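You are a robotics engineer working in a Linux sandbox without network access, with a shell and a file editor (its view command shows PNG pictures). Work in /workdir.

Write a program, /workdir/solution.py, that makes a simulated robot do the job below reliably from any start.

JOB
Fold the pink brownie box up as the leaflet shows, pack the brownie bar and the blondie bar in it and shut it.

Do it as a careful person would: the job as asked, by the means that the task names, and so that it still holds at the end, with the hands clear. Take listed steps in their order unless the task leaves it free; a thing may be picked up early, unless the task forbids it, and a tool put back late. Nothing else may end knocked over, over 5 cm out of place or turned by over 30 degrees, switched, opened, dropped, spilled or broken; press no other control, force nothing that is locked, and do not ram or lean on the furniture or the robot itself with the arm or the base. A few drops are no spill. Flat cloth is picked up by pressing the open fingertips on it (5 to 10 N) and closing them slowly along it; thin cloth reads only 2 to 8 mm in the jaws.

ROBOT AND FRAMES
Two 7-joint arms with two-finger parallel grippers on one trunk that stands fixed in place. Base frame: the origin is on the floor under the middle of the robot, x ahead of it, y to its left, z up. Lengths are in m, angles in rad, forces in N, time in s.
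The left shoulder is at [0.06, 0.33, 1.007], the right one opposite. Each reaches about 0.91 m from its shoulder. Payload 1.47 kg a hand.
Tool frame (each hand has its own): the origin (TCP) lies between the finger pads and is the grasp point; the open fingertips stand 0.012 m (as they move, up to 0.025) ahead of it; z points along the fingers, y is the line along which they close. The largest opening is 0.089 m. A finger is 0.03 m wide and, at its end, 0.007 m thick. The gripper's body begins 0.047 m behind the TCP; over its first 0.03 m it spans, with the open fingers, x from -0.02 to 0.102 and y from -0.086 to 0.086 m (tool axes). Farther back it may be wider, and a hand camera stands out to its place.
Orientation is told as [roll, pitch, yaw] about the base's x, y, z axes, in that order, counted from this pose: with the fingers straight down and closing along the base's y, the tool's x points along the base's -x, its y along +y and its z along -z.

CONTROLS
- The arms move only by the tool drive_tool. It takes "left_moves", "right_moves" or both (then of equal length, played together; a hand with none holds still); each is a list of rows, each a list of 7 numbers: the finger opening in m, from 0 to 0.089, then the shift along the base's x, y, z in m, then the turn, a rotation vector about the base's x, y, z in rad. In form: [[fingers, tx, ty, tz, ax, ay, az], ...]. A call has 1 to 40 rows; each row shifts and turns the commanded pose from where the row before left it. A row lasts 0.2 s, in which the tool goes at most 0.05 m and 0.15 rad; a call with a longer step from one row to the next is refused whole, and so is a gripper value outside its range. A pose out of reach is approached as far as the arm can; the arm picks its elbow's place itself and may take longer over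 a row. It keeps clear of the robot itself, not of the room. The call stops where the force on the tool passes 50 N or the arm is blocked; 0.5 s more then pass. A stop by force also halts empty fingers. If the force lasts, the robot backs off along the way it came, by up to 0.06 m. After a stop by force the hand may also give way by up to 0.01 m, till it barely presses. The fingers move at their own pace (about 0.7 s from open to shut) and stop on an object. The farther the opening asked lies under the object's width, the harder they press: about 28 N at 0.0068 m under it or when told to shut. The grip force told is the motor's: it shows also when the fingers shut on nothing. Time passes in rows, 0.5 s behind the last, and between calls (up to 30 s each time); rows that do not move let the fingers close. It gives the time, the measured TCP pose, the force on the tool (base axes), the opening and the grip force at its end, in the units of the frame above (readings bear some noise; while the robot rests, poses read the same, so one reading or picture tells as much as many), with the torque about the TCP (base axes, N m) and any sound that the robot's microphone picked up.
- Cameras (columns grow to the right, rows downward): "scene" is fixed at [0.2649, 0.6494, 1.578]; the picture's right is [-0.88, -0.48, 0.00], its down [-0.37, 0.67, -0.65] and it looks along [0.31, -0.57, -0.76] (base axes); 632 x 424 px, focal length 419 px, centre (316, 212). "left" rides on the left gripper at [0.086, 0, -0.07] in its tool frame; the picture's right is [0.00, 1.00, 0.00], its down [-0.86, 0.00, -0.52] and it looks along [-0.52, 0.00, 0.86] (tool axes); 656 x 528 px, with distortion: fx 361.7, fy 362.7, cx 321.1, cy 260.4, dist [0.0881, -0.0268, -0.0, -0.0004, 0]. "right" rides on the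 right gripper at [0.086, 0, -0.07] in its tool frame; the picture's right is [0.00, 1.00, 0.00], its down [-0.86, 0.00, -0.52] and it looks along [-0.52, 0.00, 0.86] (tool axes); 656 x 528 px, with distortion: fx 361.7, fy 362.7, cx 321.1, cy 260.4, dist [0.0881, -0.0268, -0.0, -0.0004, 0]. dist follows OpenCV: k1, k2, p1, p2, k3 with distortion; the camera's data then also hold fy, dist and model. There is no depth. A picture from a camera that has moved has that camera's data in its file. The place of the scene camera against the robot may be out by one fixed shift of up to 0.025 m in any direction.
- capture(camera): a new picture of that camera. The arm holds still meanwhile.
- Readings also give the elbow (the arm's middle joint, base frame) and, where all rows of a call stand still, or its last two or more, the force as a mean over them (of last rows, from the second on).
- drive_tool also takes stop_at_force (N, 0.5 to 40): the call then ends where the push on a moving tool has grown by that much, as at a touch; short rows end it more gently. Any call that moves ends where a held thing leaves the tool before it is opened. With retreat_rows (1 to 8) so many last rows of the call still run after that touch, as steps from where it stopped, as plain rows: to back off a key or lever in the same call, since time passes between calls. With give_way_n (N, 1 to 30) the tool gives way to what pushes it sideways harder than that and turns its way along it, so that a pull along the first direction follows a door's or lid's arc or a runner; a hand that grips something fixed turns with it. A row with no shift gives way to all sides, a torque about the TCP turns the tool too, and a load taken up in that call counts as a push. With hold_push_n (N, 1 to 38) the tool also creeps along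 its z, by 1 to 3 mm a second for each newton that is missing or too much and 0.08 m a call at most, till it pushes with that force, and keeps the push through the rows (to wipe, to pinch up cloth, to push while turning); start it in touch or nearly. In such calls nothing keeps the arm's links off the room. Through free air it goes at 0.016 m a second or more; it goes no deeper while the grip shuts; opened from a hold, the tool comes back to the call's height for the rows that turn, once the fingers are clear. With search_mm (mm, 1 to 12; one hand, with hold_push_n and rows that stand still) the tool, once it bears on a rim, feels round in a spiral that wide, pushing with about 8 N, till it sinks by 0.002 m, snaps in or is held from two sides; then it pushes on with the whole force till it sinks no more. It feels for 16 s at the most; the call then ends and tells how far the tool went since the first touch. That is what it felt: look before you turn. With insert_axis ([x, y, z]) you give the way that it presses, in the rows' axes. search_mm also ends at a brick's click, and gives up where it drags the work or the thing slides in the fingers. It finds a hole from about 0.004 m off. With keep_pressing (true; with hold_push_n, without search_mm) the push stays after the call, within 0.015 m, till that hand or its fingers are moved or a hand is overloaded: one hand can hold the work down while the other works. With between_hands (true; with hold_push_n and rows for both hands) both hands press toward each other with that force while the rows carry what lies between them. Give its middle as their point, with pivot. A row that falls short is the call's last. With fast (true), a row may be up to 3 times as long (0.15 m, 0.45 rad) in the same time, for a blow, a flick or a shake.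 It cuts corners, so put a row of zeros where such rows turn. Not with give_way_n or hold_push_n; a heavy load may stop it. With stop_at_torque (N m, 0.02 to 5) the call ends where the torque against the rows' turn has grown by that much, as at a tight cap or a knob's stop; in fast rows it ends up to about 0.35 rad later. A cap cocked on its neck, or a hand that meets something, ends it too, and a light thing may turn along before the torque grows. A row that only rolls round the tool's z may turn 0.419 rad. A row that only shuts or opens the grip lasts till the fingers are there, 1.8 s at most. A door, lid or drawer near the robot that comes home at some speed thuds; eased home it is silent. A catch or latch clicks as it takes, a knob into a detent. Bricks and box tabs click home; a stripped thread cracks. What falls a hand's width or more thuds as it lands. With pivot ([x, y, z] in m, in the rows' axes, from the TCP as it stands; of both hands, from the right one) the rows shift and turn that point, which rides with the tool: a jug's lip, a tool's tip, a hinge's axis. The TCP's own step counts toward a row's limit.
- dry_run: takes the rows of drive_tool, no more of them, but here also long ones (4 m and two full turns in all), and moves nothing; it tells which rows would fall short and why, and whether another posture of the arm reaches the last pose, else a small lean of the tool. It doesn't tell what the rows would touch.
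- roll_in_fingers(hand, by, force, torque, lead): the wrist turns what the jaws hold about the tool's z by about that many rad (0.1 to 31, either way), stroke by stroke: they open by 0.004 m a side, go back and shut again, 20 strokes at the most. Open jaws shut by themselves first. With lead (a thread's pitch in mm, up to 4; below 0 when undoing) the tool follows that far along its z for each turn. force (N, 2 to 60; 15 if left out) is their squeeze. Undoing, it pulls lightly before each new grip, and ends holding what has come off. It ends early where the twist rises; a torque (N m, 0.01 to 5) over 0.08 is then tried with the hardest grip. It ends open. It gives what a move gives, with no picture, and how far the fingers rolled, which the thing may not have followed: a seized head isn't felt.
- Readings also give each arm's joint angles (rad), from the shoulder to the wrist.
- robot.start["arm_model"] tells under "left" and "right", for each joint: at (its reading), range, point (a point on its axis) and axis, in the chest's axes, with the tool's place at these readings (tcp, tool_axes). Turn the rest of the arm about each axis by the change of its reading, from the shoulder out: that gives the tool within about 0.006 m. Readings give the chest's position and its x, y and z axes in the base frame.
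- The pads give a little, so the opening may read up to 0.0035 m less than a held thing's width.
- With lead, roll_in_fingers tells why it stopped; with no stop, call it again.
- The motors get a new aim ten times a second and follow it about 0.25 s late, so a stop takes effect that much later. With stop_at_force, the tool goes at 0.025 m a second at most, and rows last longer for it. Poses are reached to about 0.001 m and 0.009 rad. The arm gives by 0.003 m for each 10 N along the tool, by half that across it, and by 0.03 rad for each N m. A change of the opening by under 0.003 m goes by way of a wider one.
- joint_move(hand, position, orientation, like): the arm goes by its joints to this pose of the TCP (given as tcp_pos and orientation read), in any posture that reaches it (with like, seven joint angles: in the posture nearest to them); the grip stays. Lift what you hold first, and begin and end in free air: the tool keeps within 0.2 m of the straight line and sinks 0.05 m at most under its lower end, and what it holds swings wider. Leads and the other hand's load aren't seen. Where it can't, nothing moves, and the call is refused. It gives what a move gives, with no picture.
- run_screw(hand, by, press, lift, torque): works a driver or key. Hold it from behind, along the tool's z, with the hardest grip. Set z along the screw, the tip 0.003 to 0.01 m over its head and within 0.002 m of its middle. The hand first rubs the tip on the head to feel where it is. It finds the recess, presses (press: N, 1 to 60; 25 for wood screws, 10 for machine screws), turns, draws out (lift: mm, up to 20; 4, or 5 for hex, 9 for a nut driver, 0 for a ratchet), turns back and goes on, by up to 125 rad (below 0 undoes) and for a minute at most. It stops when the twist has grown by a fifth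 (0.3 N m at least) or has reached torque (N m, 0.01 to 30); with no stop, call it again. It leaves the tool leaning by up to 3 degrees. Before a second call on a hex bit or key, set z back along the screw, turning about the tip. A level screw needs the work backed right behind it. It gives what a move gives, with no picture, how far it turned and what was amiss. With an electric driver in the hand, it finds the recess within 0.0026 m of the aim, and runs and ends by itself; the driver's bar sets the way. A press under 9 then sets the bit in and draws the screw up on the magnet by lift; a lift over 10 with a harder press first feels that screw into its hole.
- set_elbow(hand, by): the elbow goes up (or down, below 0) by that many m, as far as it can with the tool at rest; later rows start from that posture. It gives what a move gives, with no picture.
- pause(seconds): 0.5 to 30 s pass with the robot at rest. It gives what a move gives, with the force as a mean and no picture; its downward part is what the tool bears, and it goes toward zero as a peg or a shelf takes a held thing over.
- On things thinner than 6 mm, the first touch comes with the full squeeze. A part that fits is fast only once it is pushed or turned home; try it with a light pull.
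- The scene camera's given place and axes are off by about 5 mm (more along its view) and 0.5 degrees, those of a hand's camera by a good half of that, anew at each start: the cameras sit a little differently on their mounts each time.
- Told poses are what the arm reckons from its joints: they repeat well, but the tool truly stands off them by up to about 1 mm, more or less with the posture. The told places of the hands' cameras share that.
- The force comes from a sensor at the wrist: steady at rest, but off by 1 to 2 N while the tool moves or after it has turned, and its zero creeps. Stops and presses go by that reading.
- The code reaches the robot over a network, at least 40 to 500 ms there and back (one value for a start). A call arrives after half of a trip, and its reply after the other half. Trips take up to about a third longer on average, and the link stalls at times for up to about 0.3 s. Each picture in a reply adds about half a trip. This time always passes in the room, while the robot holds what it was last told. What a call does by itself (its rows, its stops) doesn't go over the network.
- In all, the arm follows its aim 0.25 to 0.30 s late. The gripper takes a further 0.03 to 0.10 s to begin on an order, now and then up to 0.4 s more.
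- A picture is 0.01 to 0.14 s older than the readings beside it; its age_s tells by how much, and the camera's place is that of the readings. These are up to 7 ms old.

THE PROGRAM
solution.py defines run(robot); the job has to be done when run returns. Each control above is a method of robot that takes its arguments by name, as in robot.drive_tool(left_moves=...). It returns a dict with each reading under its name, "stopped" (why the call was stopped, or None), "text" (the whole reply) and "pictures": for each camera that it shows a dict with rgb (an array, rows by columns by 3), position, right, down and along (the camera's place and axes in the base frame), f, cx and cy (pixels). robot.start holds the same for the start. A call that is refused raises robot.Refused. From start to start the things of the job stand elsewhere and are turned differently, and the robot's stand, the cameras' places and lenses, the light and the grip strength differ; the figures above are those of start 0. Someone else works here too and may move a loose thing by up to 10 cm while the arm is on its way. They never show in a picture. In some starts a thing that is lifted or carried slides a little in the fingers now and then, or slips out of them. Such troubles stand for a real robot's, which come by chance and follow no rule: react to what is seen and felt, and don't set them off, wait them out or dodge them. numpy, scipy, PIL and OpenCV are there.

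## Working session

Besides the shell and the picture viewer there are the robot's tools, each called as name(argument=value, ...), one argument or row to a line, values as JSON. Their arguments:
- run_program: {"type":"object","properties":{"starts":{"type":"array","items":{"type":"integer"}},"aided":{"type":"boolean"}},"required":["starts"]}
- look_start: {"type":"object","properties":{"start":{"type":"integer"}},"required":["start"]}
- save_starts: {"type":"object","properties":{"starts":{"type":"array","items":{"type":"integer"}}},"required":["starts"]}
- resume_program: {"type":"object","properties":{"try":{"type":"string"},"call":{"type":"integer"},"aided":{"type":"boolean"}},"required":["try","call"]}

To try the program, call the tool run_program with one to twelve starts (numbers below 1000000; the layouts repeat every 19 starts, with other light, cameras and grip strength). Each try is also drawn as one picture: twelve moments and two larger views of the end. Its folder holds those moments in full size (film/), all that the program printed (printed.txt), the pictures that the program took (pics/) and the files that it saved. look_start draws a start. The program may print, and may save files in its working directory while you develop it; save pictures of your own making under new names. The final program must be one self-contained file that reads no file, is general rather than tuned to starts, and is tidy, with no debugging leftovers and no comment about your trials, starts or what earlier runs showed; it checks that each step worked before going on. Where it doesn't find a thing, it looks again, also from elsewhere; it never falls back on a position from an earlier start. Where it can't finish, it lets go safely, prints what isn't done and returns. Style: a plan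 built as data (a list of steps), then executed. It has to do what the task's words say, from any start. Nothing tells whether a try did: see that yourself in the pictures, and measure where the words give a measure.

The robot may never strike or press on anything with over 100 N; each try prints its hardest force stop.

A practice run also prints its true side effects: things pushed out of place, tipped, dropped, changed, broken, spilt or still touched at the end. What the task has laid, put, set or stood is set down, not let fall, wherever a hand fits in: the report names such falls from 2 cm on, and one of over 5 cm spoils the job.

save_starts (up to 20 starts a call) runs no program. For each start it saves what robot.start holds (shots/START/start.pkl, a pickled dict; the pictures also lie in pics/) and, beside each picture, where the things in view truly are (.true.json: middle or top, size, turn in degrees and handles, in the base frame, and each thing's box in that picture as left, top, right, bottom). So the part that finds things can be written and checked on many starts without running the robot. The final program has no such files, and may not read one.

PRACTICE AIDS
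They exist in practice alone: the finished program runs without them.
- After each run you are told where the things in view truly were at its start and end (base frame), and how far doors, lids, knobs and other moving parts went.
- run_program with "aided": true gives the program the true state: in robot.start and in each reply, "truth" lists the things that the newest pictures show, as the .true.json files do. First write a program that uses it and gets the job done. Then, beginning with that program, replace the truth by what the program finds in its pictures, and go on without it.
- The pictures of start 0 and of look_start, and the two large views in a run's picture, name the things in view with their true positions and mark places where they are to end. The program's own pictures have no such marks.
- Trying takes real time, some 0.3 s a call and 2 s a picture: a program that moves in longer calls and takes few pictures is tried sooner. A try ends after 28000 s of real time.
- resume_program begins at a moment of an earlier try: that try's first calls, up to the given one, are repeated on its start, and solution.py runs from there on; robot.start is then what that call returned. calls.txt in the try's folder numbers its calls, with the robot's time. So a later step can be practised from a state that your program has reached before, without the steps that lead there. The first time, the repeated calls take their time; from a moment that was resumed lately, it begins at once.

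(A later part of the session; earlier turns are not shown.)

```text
truly, parts that move: pink brownie box front wall turns from 90 (shut) to 0 (open) degrees: -0 at the start, -0.4 to 90.6 on the way, 12.4 at the end; pink brownie box wall top turns from 90 (shut) to 0 (open) degrees: -0 at the start, -0 to 74.8 on the way, 14.9 at the end; pink brownie box left side turns from 90 (shut) to 0 (open) degrees: -0 at the start, -0 to 132.8 on the way, 77.9 at the end; pink brownie box left front ear turns from 90 (shut) to 0 (open) degrees: -0 at the start, -0.1 to 156.7 on the way, 89.2 at the end; pink brownie box right side turns from 90 (shut) to 0 (open) degrees: -0 at the start, -0 to 134.1 on the way, 78.6 at the end; pink brownie box inner wall turns from 90 (shut) to 0 (open) degrees: 0 at the start, 0 to 147.4 on the way, 83.1 at the end; pink brownie box right front ear turns from 90 (shut) to 0 (open) degrees: -0 at the start, -0.2 to 159.9 on the way, 82.7 at the end; pink brownie box back wall turns from 90 (shut) to 0 (open) degrees: -0 at the start, -0.1 to 6.4 on the way, 0.9 at the end
roll the inner wall over and lock it: the tabs did not click
roll the inner wall over and lock it: stopped in row 2 (right hand): the force on the tool passed its limit at 50 N (the readings are from after the stop); the commanded pose is now the measured one
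roll the inner wall over and lock it: the tabs did not click
roll the inner wall over and lock it: the tabs did not click
Not done: roll the inner wall over and lock it

start 16: the program crashed; ended at 470 s after 300 calls; force stops 0; side effects: none; picture: runs/044_start16/film.png
truly, at the start (base frame, m): pink brownie box middle [0.573, 0.157, 0.785], turned -19.0 degrees; brownie bar middle [0.472, -0.169, 0.8], turned -88.0 degrees; pink brownie box inside top [0.574, 0.159, 0.787], turned -19.0 degrees; blondie bar middle [0.562, -0.166, 0.8], turned -88.0 degrees; serving slab middle [0.517, -0.167, 0.787], turned -88.0 degrees; pink brownie box left side middle [0.478, 0.191, 0.785], turned to -0.0 degrees (shut 90.0, open 0.0); pink brownie box left front ear middle [0.443, 0.089, 0.785], turned to -0.0 degrees (shut 90.0, open 0.0); pink brownie box inner wall middle [0.52, 0.006, 0.785], turned to 0.0 degrees (shut 90.0, open 0.0); pink brownie box left back ear middle [0.513, 0.29, 0.785], turned to 0.0 degrees (shut 90.0, open 0.0); pink brownie box wall top middle [0.529, 0.032, 0.785], turned to -0.0 degrees (shut 90.0, open 0.0); pink brownie box front wall middle [0.538, 0.058, 0.785], turned to -0.0 degrees (shut 90.0, open 0.0); pink brownie box back wall middle [0.608, 0.257, 0.785], turned to -0.0 degrees (shut 90.0, open 0.0); pink brownie box right front ear middle [0.632, 0.023, 0.785], turned to -0.0 degrees (shut 90.0, open 0.0); pink brownie box left lid wing middle [0.557, 0.385, 0.785], turned to 0.0 degrees (shut 90.0, open 0.0)
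truly, at the end (base frame, m): pink brownie box middle [0.49, 0.101, 0.785], turned -2.0 degrees; pink brownie box inside top [0.49, 0.103, 0.787], turned -2.0 degrees; blondie bar middle [0.562, -0.166, 0.8], turned -88.0 degrees; pink brownie box right back ear middle [0.542, 0.176, 0.809], turned to 92.4 degrees (shut 90.0, open 0.0); pink brownie box lid middle [0.497, 0.307, 0.785], turned to 0.1 degrees (shut 90.0, open 0.0); pink brownie box left back ear middle [0.444, 0.181, 0.808], turned to 89.6 degrees (shut 90.0, open 0.0); pink brownie box right lid wing middle [0.588, 0.307, 0.785], turned to 0.4 degrees (shut 90.0, open 0.0); pink brownie box back wall middle [0.494, 0.207, 0.785], turned to -0.1 degrees (shut 90.0, open 0.0); pink brownie box left lid wing middle [0.407, 0.314, 0.785], turned to 0.0 degrees (shut 90.0, open 0.0); pink brownie box lid flap middle [0.501, 0.403, 0.785], turned to 0.4 degrees (shut 90.0, open 0.0); pink brownie box right side middle [0.566, 0.098, 0.809], turned to 90.8 degrees (shut 90.0, open 0.0); pink brownie box left side middle [0.414, 0.104, 0.809], turned to 91.3 degrees (shut 90.0, open 0.0); pink brownie box wall top middle [0.487, 0.023, 0.833], turned to 91.8 degrees (shut 90.0, open 0.0); pink brownie box inner wall middle [0.487, 0.027, 0.809], turned to 87.4 degrees (shut 90.0, open 0.0); leaflet middle [0.817, 0.109, 0.916], turned -98.0 degrees; bundled apron middle [0.468, 0.702, 0.844], turned -82.0 degrees
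truly, parts that move: pink brownie box left side turns from 90 (shut) to 0 (open) degrees: -0 at the start, -0 to 134.4 on the way, 91.3 at the end; pink brownie box left front ear turns from 90 (shut) to 0 (open) degrees: -0 at the start, -0.4 to 156.3 on the way, 89.6 at the end; pink brownie box inner wall turns from 90 (shut) to 0 (open) degrees: 0 at the start, 0 to 109.6 on the way, 87.4 at the end; pink brownie box left back ear turns from 90 (shut) to 0 (open) degrees: 0 at the start, -0.4 to 159.6 on the way, 89.6 at the end; pink brownie box wall top turns from 90 (shut) to 0 (open) degrees: -0 at the start, -0 to 93.8 on the way, 91.8 at the end; pink brownie box front wall turns from 90 (shut) to 0 (open) degrees: -0 at the start, -0.1 to 90.5 on the way, 89.4 at the end; pink brownie box back wall turns from 90 (shut) to 0 (open) degrees: -0 at the start, -0.2 to 2.4 on the way, -0.1 at the end; pink brownie box right front ear turns from 90 (shut) to 0 (open) degrees: -0 at the start, -0.1 to 159.5 on the way, 89.6 at the end
fold the near wing up: its edge does not come off the table
fold the near wing up: its edge does not come off the table
fold the near wing up: its edge does not come off the table
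fold the near wing up: its edge does not come off the table
Traceback (most recent call last):
  File "solution.py", line 1364, in run
    play(make(robot),PLAN)
    ~~~~^^^^^^^^^^^^^^^^^^
  File "solution.py", line 1360, in play
    if not carry_out(job,step): job.let_go(); job.lift_hands(); print('Not done:',step.title); return
                                              ~~~~~~~~~~~~~~^^
  File "solution.py", line 773, in lift_hands
    self.rise(self.ceiling - self.box.state["z"])
    ~~~~~~~~~^^^^^^^^^^^^^^^^^^^^^^^^^^^^^^^^^^^^
  File "solution.py", line 770, in rise
    self.go(**{hand: self.over(hand, self.pose(hand), height)[:2] for hand in HANDS})
    ~~~~~~~^^^^^^^^^^^^^^^^^^^^^^^^^^^^^^^^^^^^^^^^^^^^^^^^^^^^^^^^^^^^^^^^^^^^^^^^^^
  File "solution.py", line 738, in go
    self.rig.go(self.box.frame, **ways)
    ~~~~~~~~~~~^^^^^^^^^^^^^^^^^^^^^^^^
  File "solution.py", line 1309, in _logged
    try: _go(self,frame,**ways)
         ~~~^^^^^^^^^^^^^^^^^^^
  File "solution.py", line 221, in go
    raise Trouble(stop)
<run_path>.Trouble: right hand out of reach
```

```bash
cd /workdir
cp -r dev/parts dev/parts_044; sed -n '/^STEP 11 /,$p' runs/044_start12/log.txt | head -16 | cut -c1-150; echo; grep -A9 '^STEP 11 ' runs/044_start3/log.txt | tail -5| cut -c1-150;  echo; grep -A9 '^STEP 12 ' runs/044_start3/log.txt | tail -5| cut -c1-150;
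```

```text
STEP 11 fold the near wing up
294 #158 make_way r[0.4 -0.4 79.9]g0 F[-0 -0 0]
296 #159 make_way l[-100.9 233.8 76.7]g30 F[-0 -1 -1]
300 #160 hold r[34.5 189.7 75.4]g0 F[-0 0 0]
  SEE at[473.4  99.  784.1]-2.2 ERR[-1.9 -0.5  0.3]-0.3 {}  [(343, 353), (343, 353)]
304 #164 hold r[34.7 189.5 3.6]g0 F[-4 -6 28]
305 #165 pry l[-100.7 233.9 15.4]g30 F[0 -1 -1] rF[-1 -1 26]
309 #166 stroke l[-69.6 233.3 38.5]g30 F[-0 -1 -1] r[34.7 189.4 3.8]g0 F[4 -2 26]
312 #167 stroke l[-100.2 233.6 27.5]g30 F[-0 -1 -1] r[34.7 189.4 3.7]g0 F[-1 -1 25]
  SEE at[473.4  99.1 784.1]-2.2 ERR[-2.  -0.4  0.3]-0.4 {'near wing': 2}  [(251, 261), (251, 261)]
315 #171 pry l[-100.7 233.9 15]g30 F[-0 -1 -1] rF[-0 -0 25]
320 #172 stroke l[-70.1 233.6 38.6]g30 F[-0 -1 -1] r[34.5 189.4 3.9]g0 F[5 1 25]
322 #173 stroke l[-101.3 233.1 27.2]g30 F[-0 -1 -1] r[34.4 189.4 3.7]g0 F[-1 -0 25]
  SEE at[473.3  99.  784.1]-2.3 ERR[-2.  -0.7  0.3]-0.6 {'near wing': 2}  [(252, 261), (252, 261)]
325 #177 pry l[-101.6 232.9 15.2]g30 F[-1 -1 -1] rF[-1 -0 25]
330 #178 stroke l[-69 232.9 38.1]g30 F[-0 -1 -1] r[34.3 189.8 3.9]g0 F[6 -0 25]

318 #179 hold r[34.9 190.6 4]g0 F[-4 -6 29]
319 #180 pry l[-104.8 235.7 8.5]g30 F[-1 0 1] rF[-1 -2 27]
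324 #181 stroke l[-78 235.5 33.5]g32 F[-14 3 11] r[35.2 190.5 4.1]g0 F[6 -1 27] LW=56
326 #182 stroke l[-104.3 234.9 21]g30 F[-1 -0 0] r[35.2 190.6 4]g0 F[-1 -2 28] LW=26
  SEE at[489.1  99.2 783.6]-2.7 ERR[-0.6 -0.6 -0.2]-0.4 {'near wing': 27}  [(214, 222), (214, 222)]

350 #197 hold r[-10 185.7 3.8]g0 F[-2 -5 29]
351 #198 pry l[104.8 234.7 8.3]g30 F[-1 0 1] rF[-0 -2 27]
356 #199 stroke l[77.4 235 33.8]g33 F[11 1 9] r[-10.2 186 3.7]g0 F[-6 -3 27] RW=53
359 #200 stroke l[103.8 234.7 20.1]g30 F[-1 0 1] r[-10.2 186 3.8]g0 F[0 -1 26] RW=24
  SEE at[490.6  99.3 783.6]-2.2 ERR[ 0.4 -0.6 -0.2]-0.1 {'far wing': 23}  [(341, 353), (341, 353)]
```

```bash
cd /workdir; ls dev dev/parts; wc -l dev/parts/*
```

```text
dev:
a.txt
all.sh
armgap.py
b.txt
base0.py
base1.py
brief.py
cam.py
clear.py
col.py
ed.py
fake.py
fitk.py
kin.py
layouts.pkl
log.sh
main.py
maps.py
mk.py
mont.py
offs.py
ortho.py
parts
parts_041
parts_043
parts_043b
parts_044
q.py
reach.py
t1.py
t10.py
t2.py
t3.py
t4.py
t5.py
t6.py
t7.py
t8.py
t9.py
vlib.py

dev/parts:
dbg.py
p1_motion.py
p2_vision.py
p3_fold.py
p4_job.py
   94 dev/parts/dbg.py
  242 dev/parts/p1_motion.py
  364 dev/parts/p2_vision.py
  102 dev/parts/p3_fold.py
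  559 dev/parts/p4_job.py
 1361 total
```

```bash
cd /workdir/dev; cat parts/p1_motion.py
```

```text
import re
import numpy as np
import cv2
from contextlib import suppress
from dataclasses import dataclass, field, replace
from scipy.spatial.transform import Rotation

HANDS = ("left", "right")
X, Y, Z = np.eye(3)


class Trouble(Exception):
    """A step that did not work."""


def vec(*values):
    return np.array(values, float)


def turn(axis, degrees):
    return Rotation.from_rotvec(np.radians(degrees) * axis)


def cos(degrees):
    return np.cos(np.radians(degrees))


def sin(degrees):
    return np.sin(np.radians(degrees))


def lean(toward, degrees):
    """Tips an upright hand's body toward a level direction."""
    return turn(np.cross(Z, toward) / np.linalg.norm(toward), degrees)


@dataclass
class Frame:
    """A level frame: its origin in the base frame (mm) and its yaw (degrees)."""
    origin: np.ndarray
    yaw: float

    @property
    def rot(self):
        return turn(Z, self.yaw)

    def out(self, points):
        return self.origin + self.rot.apply(points)

    def into(self, points):
        return self.rot.inv().apply(points - self.origin)


BASE = Frame(np.zeros(3), 0.0)


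# ---------------------------------------------------------------- motion

@dataclass
class Pose:
    """A waypoint: the point midway between the fingertips (mm), the turn from fingers-down,
    the opening (mm), the force to exert there (N) and the longest step per row (mm)."""
    tip: np.ndarray
    rot: Rotation
    gap: float
    push: np.ndarray = field(default_factory=lambda: np.zeros(3))
    step: float = 35.0

    def moved(self, shift, **changes):
        return replace(self, tip=self.tip + shift, **{"push": np.zeros(3), "step": 35.0, **changes})

    def out_of(self, frame):
        return replace(self, tip=frame.out(self.tip), rot=frame.rot * self.rot, push=frame.rot.apply(self.push))

    def within(self, frame):
        back = frame.rot.inv()
        return replace(self, tip=frame.into(self.tip), rot=back * self.rot, push=back.apply(self.push))


def tip_length(gap):
    """How far the fingertips stand ahead of the TCP: the fingers swing on 55 mm links."""
    return np.sqrt(55.0 ** 2 - (gap / 2 - 8.95) ** 2) - 30.0


class Arm:
    """One arm: its kinematics, its springiness and the pose that it was last told."""
    JOINT_STIFFNESS = vec(1600, 1150, 800, 900, 1500, 650, 1500)
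    GIVE_ALONG, GIVE_ACROSS = 0.26, 0.19

    def __init__(self, name, start):
        model = start["arm_model"][name]
        chest, axes = vec(*start["chest position"]), np.array(start["chest axes"])
        self.name = name
        self.zero = np.array(model["at"])
        self.limits = np.array(model["range"])
        self.points = chest + np.array(model["point"]) @ axes
        self.axes = np.array(model["axis"]) @ axes
        self.axes /= np.linalg.norm(self.axes, axis=1)[:, None]
        self.tool_point = chest + np.array(model["tcp"]) @ axes
        self.tool_axes = (np.array(model["tool_axes"]) @ axes).T
        self.joints = self.zero
        self.adopt(start, float(np.clip(start[name + "_gripper_width"] * 1e3, 0, 88.9)))

    def measured(self, reply):
        return vec(*reply[self.name + "_tcp_pos"]) * 1e3, Rotation.from_euler("xyz", reply[self.name + "_orientation"])

    def adopt(self, reply, gap):
        """Takes the measured pose as the commanded one."""
        self.tcp, self.rot = self.measured(reply)
        self.pose = Pose(self.tcp - self.rot.apply(Z) * tip_length(gap), self.rot, gap)
        self.readings = 0

    def settle(self, reply):
        """A stop leaves the commanded pose in doubt; the mean of the readings in free air tells it."""
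        tcp, rot = self.measured(reply)
        self.readings += 1
        self.tcp = self.tcp + (tcp - self.tcp) / self.readings
        self.rot = Rotation.from_rotvec((rot * self.rot.inv()).as_rotvec() / self.readings) * self.rot

    def forward(self, joints):
        """The TCP (m), the tool's axes, the joints' points and the Jacobian."""
        rot, shift, points, axes = np.eye(3), np.zeros(3), [], []
        turns = Rotation.from_rotvec(self.axes * (joints - self.zero)[:, None]).as_matrix()
        for point, axis, own in zip(self.points, self.axes, turns):
            points.append(rot @ point + shift)
            axes.append(rot @ axis)
            shift, rot = shift + rot @ (point - own @ point), rot @ own
        tcp, points, axes = rot @ self.tool_point + shift, np.array(points), np.array(axes)
        return tcp, rot @ self.tool_axes, points, np.vstack([np.cross(axes, tcp - points).T, axes.T])

    def links(self):
        """Points along the arm from the shoulder to the gripper's body (mm)."""
        tcp, axes, points, _ = self.forward(self.joints)
        chain = np.vstack([points, tcp - 0.1 * axes[:, 2]]) * 1e3
        return np.linspace(chain[:-1], chain[1:], 9).reshape(-1, 3)

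    def compliance(self):
        """How far the tool gives under a force, in mm per N."""
        _, axes, _, jacobian = self.forward(self.joints)
        along = np.outer(axes[:, 2], axes[:, 2])
        return (1e3 * jacobian[:3] / self.JOINT_STIFFNESS @ jacobian[:3].T
                + self.GIVE_ALONG * along + self.GIVE_ACROSS * (np.eye(3) - along))

    def sample(self, waypoints):
        """Cuts the way through the waypoints into one pose per row."""
        poses, last = [], self.pose
        for goal in waypoints:
            swing = (goal.rot * last.rot.inv()).as_rotvec()
            count = max(1, int(np.ceil(max(np.linalg.norm(goal.tip - last.tip) / goal.step,
                                           np.linalg.norm(goal.push - last.push) / 10,
                                           np.linalg.norm(swing) / 0.125, abs(goal.gap - last.gap) / 24))))
            for part in np.arange(1, count + 1) / count:
                poses.append(Pose(last.tip + part * (goal.tip - last.tip),
                                  Rotation.from_rotvec(part * swing) * last.rot,
                                  last.gap + part * (goal.gap - last.gap),
                                  last.push + part * (goal.push - last.push), goal.step + 1))
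            last = goal
        return poses

    def rows(self, poses):
        """The rows for these poses; a push is made by aiming past the touch by the arm's give."""
        give, rows = self.compliance(), []
        for pose in poses:
            tcp = pose.tip + pose.rot.apply(Z) * tip_length(pose.gap) + give @ pose.push
            row = [pose.gap / 1e3, *(tcp - self.tcp) / 1e3, *(pose.rot * self.rot.inv()).as_rotvec()]
            rows.append([float(value) for value in row])
            self.tcp, self.rot, self.pose = tcp, pose.rot, pose
        return rows


class Rig:
    """Both arms, driven through waypoints."""

    def __init__(self, robot):
        self.robot = robot
        self.reply = robot.start
        self.arms = {hand: Arm(hand, robot.start) for hand in HANDS}
        self.heard = ""
        self.carrying = False
        self.note(robot.start)

    def note(self, reply):
        self.reply = reply
        self.heard += reply["text"]
        for hand, arm in self.arms.items():
            arm.joints = vec(*reply[hand + "_joint angles"])

    def pose(self, hand, frame=BASE):
        return self.arms[hand].pose.within(frame)

    def force(self, hand, frame=BASE):
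        return frame.rot.inv().apply(self.reply[hand + "_wrist_force"])

    def opening(self, hand):
        return self.reply[hand + "_gripper_width"] * 1e3

    def tip(self, hand, frame=BASE):
        """The measured point midway between the fingertips."""
        tcp, rot = self.arms[hand].measured(self.reply)
        return frame.into(tcp - rot.apply(Z) * tip_length(self.opening(hand)))

    def go(self, frame, **ways):
        """Moves each named hand through its waypoints, given in the frame; the other keeps its pose and push."""
        ways = {hand: [pose.out_of(frame) for pose in ways.get(hand, ())] for hand in HANDS}
        while any(ways.values()):
            tracks = {hand: arm.sample(ways[hand]) or [arm.pose] for hand, arm in self.arms.items()}
            total = max(map(len, tracks.values()))
            for track in tracks.values():
                track += [track[-1]] * (total - len(track))
            done = min(40, total)
            self.note(self.robot.drive_tool(**{hand + "_moves": self.arms[hand].rows(track[:done])
                                               for hand, track in tracks.items()}))
            stop = self.reply["stopped"] or " ".join(re.findall(r"\w+ hand out of reach", self.reply["text"]))
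            if stop:
                row = re.search(r"row (\d+)", stop)
                done = min(int(row.group(1)) if row else done, total - 1)
                for hand, arm in self.arms.items():
                    if hand + " hand" in stop or "force" in stop or not arm.pose.push.any():
                        arm.adopt(self.reply, tracks[hand][done].gap)
                if "left the tool" not in stop or self.carrying:
                    raise Trouble(stop)
            ways = {hand: track[done:] for hand, track in tracks.items()}

    def swing(self, hand, pose, like):
        """Goes by the joints to a pose in free air, in the posture nearest to the given one."""
        arm = self.arms[hand]
        tcp = pose.tip + pose.rot.apply(Z) * tip_length(arm.pose.gap)
        self.note(self.robot.joint_move(hand=hand, position=(tcp / 1e3).tolist(),
                                        orientation=pose.rot.as_euler("xyz").tolist(), like=list(like)))
        arm.adopt(self.reply, arm.pose.gap)
        if self.reply["stopped"]:
            raise Trouble(self.reply["stopped"])
        arm.tcp, arm.rot, arm.pose, arm.readings = tcp, pose.rot, replace(pose, gap=arm.pose.gap), 10

    def restore_posture(self, hand):
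        """Undoes the elbow's drift. The left one belongs on top; the right one a little inward, which leaves its wrist room to turn."""
        arm = self.arms[hand]
        drift = arm.joints[2] - 0.45
        if hand == "left":
            self.note(self.robot.set_elbow(hand=hand, by=0.2))
        elif abs(drift) > 0.3:
            self.swing(hand, arm.pose, (arm.joints + drift * vec(1, 0, -1, 0, 0, 0, 0)).tolist())
```

```bash
cd /workdir/dev; cat parts/p3_fold.py parts/dbg.py
```

```text
# ---------------------------------------------------------------- folding

ACROSS = turn(Z, 270)
ALONG = turn(Z, 180)
UPRIGHT = Rotation.identity()
OTHER = {"left": "right", "right": "left"}


@dataclass
class Panel:
    hinge: np.ndarray
    inward: np.ndarray
    length: float
    wrist: Rotation
    gap: float = 30.0
    lead: float = 15.0

    def radial(self, angle):
        return -self.inward * cos(angle) + Z * sin(angle)

    def tangent(self, angle):
        return self.inward * sin(angle) + Z * cos(angle)

    def pad(self, angle, beyond, drop, tilt, squeeze, lift):
        """The pose with the outer pad against the free edge, its tip dropped below that edge."""
        tilted = lean(-self.inward, tilt)
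        edge = self.hinge + HALF * Z + (self.length + beyond) * self.radial(angle) - HALF * self.tangent(angle)
        corner = edge - drop * self.radial(max(angle, 90 - tilt))
        return Pose(corner + tilted.apply(self.inward) * self.lead, tilted * self.wrist, self.gap,
                    lift * self.tangent(angle) - squeeze * self.radial(angle))

    def stroke(self, stations):
        """One pose per row through the stations, each given as the arguments of pad."""
        stations, poses = np.array(stations, float), [self.pad(*stations[0])]
        for last, goal in zip(stations, stations[1:]):
            count = max(1, int(np.ceil(np.max(np.abs(goal - last) / vec(6, 5, 5, 6, 7, 7)))))
            poses += [self.pad(*station) for station in np.linspace(last, goal, count + 1)[1:]]
        return poses


def touch_edge(squeeze):
    return [(0, 9, -6, 8, 0, 0), (0, 9, -1, 8, 0, 0), (0, 5, 0, 8, 0, -3), (0, 0, 0, 8, 2, -3),
            (0, -2, 0, 8, squeeze, -3), (0, -2, 0, 8, squeeze, -3), (0, -2, 0, 8, squeeze, 0)]


def rolling_pose(wall, bend, beyond=0.0):
    """The inner fingertip on the inner wall, for a front wall at this angle with this bend over its top."""
    def along(angle):
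        return vec(0, -cos(angle), sin(angle))
    tilt, radius = np.interp(bend, (90, 160), (20, 0)), np.interp(bend, (0, 70, 180), (34, 41, 39)) + beyond
    tilted, outward = lean(-Y, tilt), along(wall + bend - 90)
    stand_off = HALF - np.min(tilted.apply([[0, 0, 0], [0, 4, 0], [0, 7, 1.5]]) @ outward)
    corner = (vec(0, -81.5, HALF) + 48 * along(wall) + 7 * along(wall + min(0.8 * bend, 70))
              + radius * along(wall + bend) + stand_off * outward)
    gap = 56.0 if bend < 95 else (corner[1] + 83.5) / cos(tilt)
    return Pose(corner - tilted.apply(Y) * gap / 2, tilted, gap)


def pinching_pose(y, z, tilt, told=None, press=0.0):
    """The inner fingertip at this place by the inner wall's foot, the outer finger behind the front wall."""
    tilted, gap = lean(Y, tilt), (y + 83 + 38 * sin(tilt)) / cos(tilt)
    return Pose(vec(0, y, z) - tilted.apply(Y) * gap / 2, tilted, gap if told is None else told, -press * Z)


def on_lid(angle, pose):
    """Carries a pose, given from the shut lid's hinge, along with the lid; it is shut at 180 degrees."""
    swing = turn(X, angle - 180)
    return replace(pose, tip=vec(0, 81.5, HALF + 48) + swing.apply(pose.tip), rot=swing * pose.rot)


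def cupping_pose(angle, x, force=0, pitch=30):
    """The open left hand with one fingertip on the lid's outside and the other against the far wing."""
    rot = turn(Y, 16) * turn(X, pitch)
    return on_lid(angle, Pose(vec(x, -120, -19.5) + rot.apply([-38, 15, 0]), rot * ACROSS, 76, -force * X, 20))


def poking_pose(angle, x, force=0):
    """The shut right hand against the near wing."""
    rot = turn(Y, -16) * turn(X, 45)
    return on_lid(angle, Pose(vec(-x, -110, -19.5) - rot.apply(15 * X), rot, 0, force * X, 20))


def resting_pose(x, y, rot):
    """The shut fingertips on card that lies flat."""
    return Pose(vec(x, y, CARD - 0.5 + np.abs(rot.inv().apply(Z)) @ vec(15, 4, 0)), rot, 0.0)


def pressing(spot, force):
    return [spot.moved(8 * Z), spot.moved(Z, step=4), replace(spot, push=-force * Z)]


def apart(first, second):
    """How far the box's rim travels between two of its frames (mm)."""
    return np.linalg.norm(first.origin - second.origin) + 3 * abs(first.yaw - second.yaw)


def carried(pose, start, goal, share=1.0):
    """The way of a pose that is fixed to the box while the box slides from one frame to the other."""
    return [pose.out_of(Frame(start.origin + part * (goal.origin - start.origin), start.yaw + part * (goal.yaw - start.yaw)))
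            for part in np.linspace(0, share, int(apart(start, goal) / 9) + 2)[1:]]


np.set_printoptions(precision=1,suppress=True,linewidth=200)
import sys,pickle
SH={'left side':'LS','right side':'RS','left front ear':'LFE','right front ear':'RFE','left back ear':'LBE','right back ear':'RBE','front wall':'FW','wall top':'WT','inner wall':'IW','back wall':'BW','lid':'LID','left lid wing':'LW','right lid wing':'RW','lid flap':'FL'}
def LOG(*a): print(*a,file=open('log.txt','a'))
def truth(rig): return {t['name']:t for t in rig.reply.get('truth',[])}
def true_frame(rig):
    T=truth(rig); b=T.get('pink brownie box')
    if b is None: return None
    M={'left side':(-76.2,0.4),'right side':(76.2,0.4),'front wall':(0,-81.5),'back wall':(0,81.5)}
    P=[(M[k],T['pink brownie box '+k]['pivot'][:2]) for k in M if 'pink brownie box '+k in T]+[((0,0),b['centre'][:2])]
    a=np.array([complex(*p[0]) for p in P]); c=np.array([complex(*p[1]) for p in P])*1e3
    y=np.degrees(np.angle(np.sum((c-c.mean())*np.conj(a-a.mean())))) if len(P)>2 else b['yaw']
    y=np.clip(y,b['yaw']-.5,b['yaw']+.5); o=c.mean()-a.mean()*np.exp(1j*np.radians(y))
    return Frame(vec(o.real,o.imag,783.8),float(y))
_seen={}; _job=[]; _calls=[0]; _pics={}
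def jobstate(j):
    fl=lambda d:{k:float(v) for k,v in d.items()}
    return dict(box=fl(j.box.state),bars={n:fl(b.state) for n,b in j.bars.items()},cams={n:(c.mount.tolist(),None if c.white is None else c.white.tolist()) for n,c in j.cameras.items()},
      place=j.place and (j.place.origin.tolist(),float(j.place.yaw)),rest={k:(v.item() if hasattr(v,'item') else v) for k,v in vars(j).items() if k not in('rig','box','bars','cameras','place')})
def logstate(rig,hands,tag):
    frame=_job[0].box.frame
    T=truth(rig); o=f"{rig.reply['t']:.0f} #{_calls[0]} {tag} "+' '.join(f"{h[0]}{rig.tip(h,frame)}g{rig.opening(h):.0f} F{rig.force(h,frame).round()}" for h in hands)
    for h in HANDS:
        if h not in hands and rig.arms[h].pose.push.any(): o+=f" {h[0]}F{rig.force(h,frame).round()}"
        if rig.reply[h+'_elbow'][2]<1.02: o+=f" ELBOW{h[0]}{rig.reply[h+'_elbow'][2]}"
    f=true_frame(rig)
    if f and T['pink brownie box']['tilt']>1: o+=f" tilt{T['pink brownie box']['tilt']}"
    if f and 'pink brownie box back wall' not in T and 'pink brownie box lid' in T:
        t=T['pink brownie box lid']; c=f.into(vec(*t['centre'])*1e3); a=np.radians(t['now'])
        T['pink brownie box back wall']={'now':float(np.degrees(np.arctan2(c[2]-1.4,c[1]-81.5)-np.arctan2(76.5*np.sin(a),48+76.5*np.cos(a))))}
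    for k,v in SH.items():
        t=T.get('pink brownie box '+k)
        if t and abs(t['now']-_seen.get(v,0))>1.5: _seen[v]=t['now']; o+=f" {v}={t['now']:.0f}"
    LOG(re.sub(r'\.(?=[ \]])|(?<=[ \[]) +| +(?=\])','',o),*[l[:150] for l in rig.reply['text'].split('\n') if not l.startswith(('t:','stops so','left_','right_','left joints','right joints','chest','truth'))])
    open('joints.txt','a').write(repr({**{k:v for k,v in rig.reply.items() if k not in('text','pictures','arm_model')},'tag':tag,'call':_calls[0],'job':jobstate(_job[0]),'cmd':{h:(a.tcp.tolist(),a.rot.as_rotvec().tolist(),a.pose.tip.tolist(),float(a.pose.gap),a.pose.push.tolist()) for h,a in rig.arms.items()}})+'\n')
_go=Rig.go
def _logged(self,frame,**ways):
    f=sys._getframe(1)
    if f.f_code.co_name=='go': f=f.f_back
    try: _go(self,frame,**ways)
    finally: logstate(self,[h for h in HANDS if h in ways],f.f_code.co_name)
Rig.go=_logged
_views=Job.views
def _saved(self,*names):
    _pics.clear(); v=_views(self,*names); f=true_frame(self.rig)
    open('looks.txt','a').write(repr(dict(call=_calls[0],tag=sys._getframe(1).f_code.co_name,pics=dict(_pics),q={h:a.joints.tolist() for h,a in self.rig.arms.items()},job=jobstate(self),expected=[{k:float(v) for k,v in g.items()} for g in sys._getframe(1).f_locals.get('guesses',())],
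       true=f and [*f.origin.tolist(),f.yaw],angles=dict(_seen),bars={k:t for k,t in truth(self.rig).items() if k.endswith(' bar')}))+'\n'); return v
Job.views=_saved
def poserr():
    j=_job[0]; f=true_frame(j.rig); g=j.box.frame
    return f"at{g.origin}{g.yaw:.1f}"+(f" ERR{f.into(g.origin)}{g.yaw-f.yaw:.1f}" if f else '')
_track=track
_fit=fit; _fits=[]
def fit(*a,**k):
    r=_fit(*a,**k); _fits.append((int(r[0].sum()),int(r[1].sum()))); return r
def track(box,views,*g):
    _fits.clear(); r=_track(box,views,*g); LOG('  SEE',poserr(),{k:round(box.state[k]) for k in (g[0] if g else ())},'' if r else 'NOFIT',_fits[1::2]); return r
_find_bar=find_bar
def find_bar(bar,*a):
    r=_find_bar(bar,*a); t=truth(_job[0].rig).get(bar.name+' bar')
    LOG('  BAR',bar.name,r,bar.frame.origin,round(bar.frame.yaw),t and f"ERR{bar.frame.origin-vec(*t['centre'])*1e3}{(bar.frame.yaw-t['yaw']+90)%180-90:.0f} tilt{t['tilt']}"); return r
class Counted:
    def __init__(s,r): s._r=r; s.start=dict(r.start); s.Refused=r.Refused
    def __getattr__(s,k):
        def f(**kw):
            _calls[0]+=1
            if k=='capture': _pics[kw['camera']]=_calls[0]
            return getattr(s._r,k)(**kw)
        return f
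def make(robot):
    robot=Counted(robot)
    if RESUME: robot.start.setdefault('arm_model',RESUME['arm_model']); _calls[0]=RESUME['call']
    job=Job(robot); _job.append(job)
    if RESUME:
        for h,a in job.rig.arms.items():
            c=RESUME['cmd'][h]; a.tcp=vec(*c[0]); a.rot=Rotation.from_rotvec(c[1]); a.pose=Pose(vec(*c[2]),a.rot,c[3],vec(*c[4]))
        s=RESUME['job']; job.box.state=s['box']; vars(job).update(s['rest']); job.place=s['place'] and Frame(vec(*s['place'][0]),s['place'][1])
        for n in job.bars: job.bars[n].state=s['bars'][n]
        job.cameras={n:Camera(vec(*m),np.float32(w)) for n,(m,w) in s['cams'].items()}
    return job
_carry=carry_out
def carry_out(job,step):
    LOG('STEP',PLAN.index(step),step.title); r=_carry(job,step)
    if r and step is PLAN[0]: LOG('  SURVEY',poserr(),'edge',round(job.table_edge),'leaflet',round(min(job.leaflet,9999)),*[c.mount for c in job.cameras.values()])
    return r
_print=print
def LOG(*a): _print(*a,file=open('log.txt','a'))
def print(*a): _print(*a); LOG('TROUBLE' if ':' in a[0] else 'DONE',a[0].split(':')[-1] or 'GAVE UP')
def play(job,steps):
    for step in steps:
        if not carry_out(job,step): job.let_go(); job.lift_hands(); print('Not done:',step.title); return
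    print('done')
```

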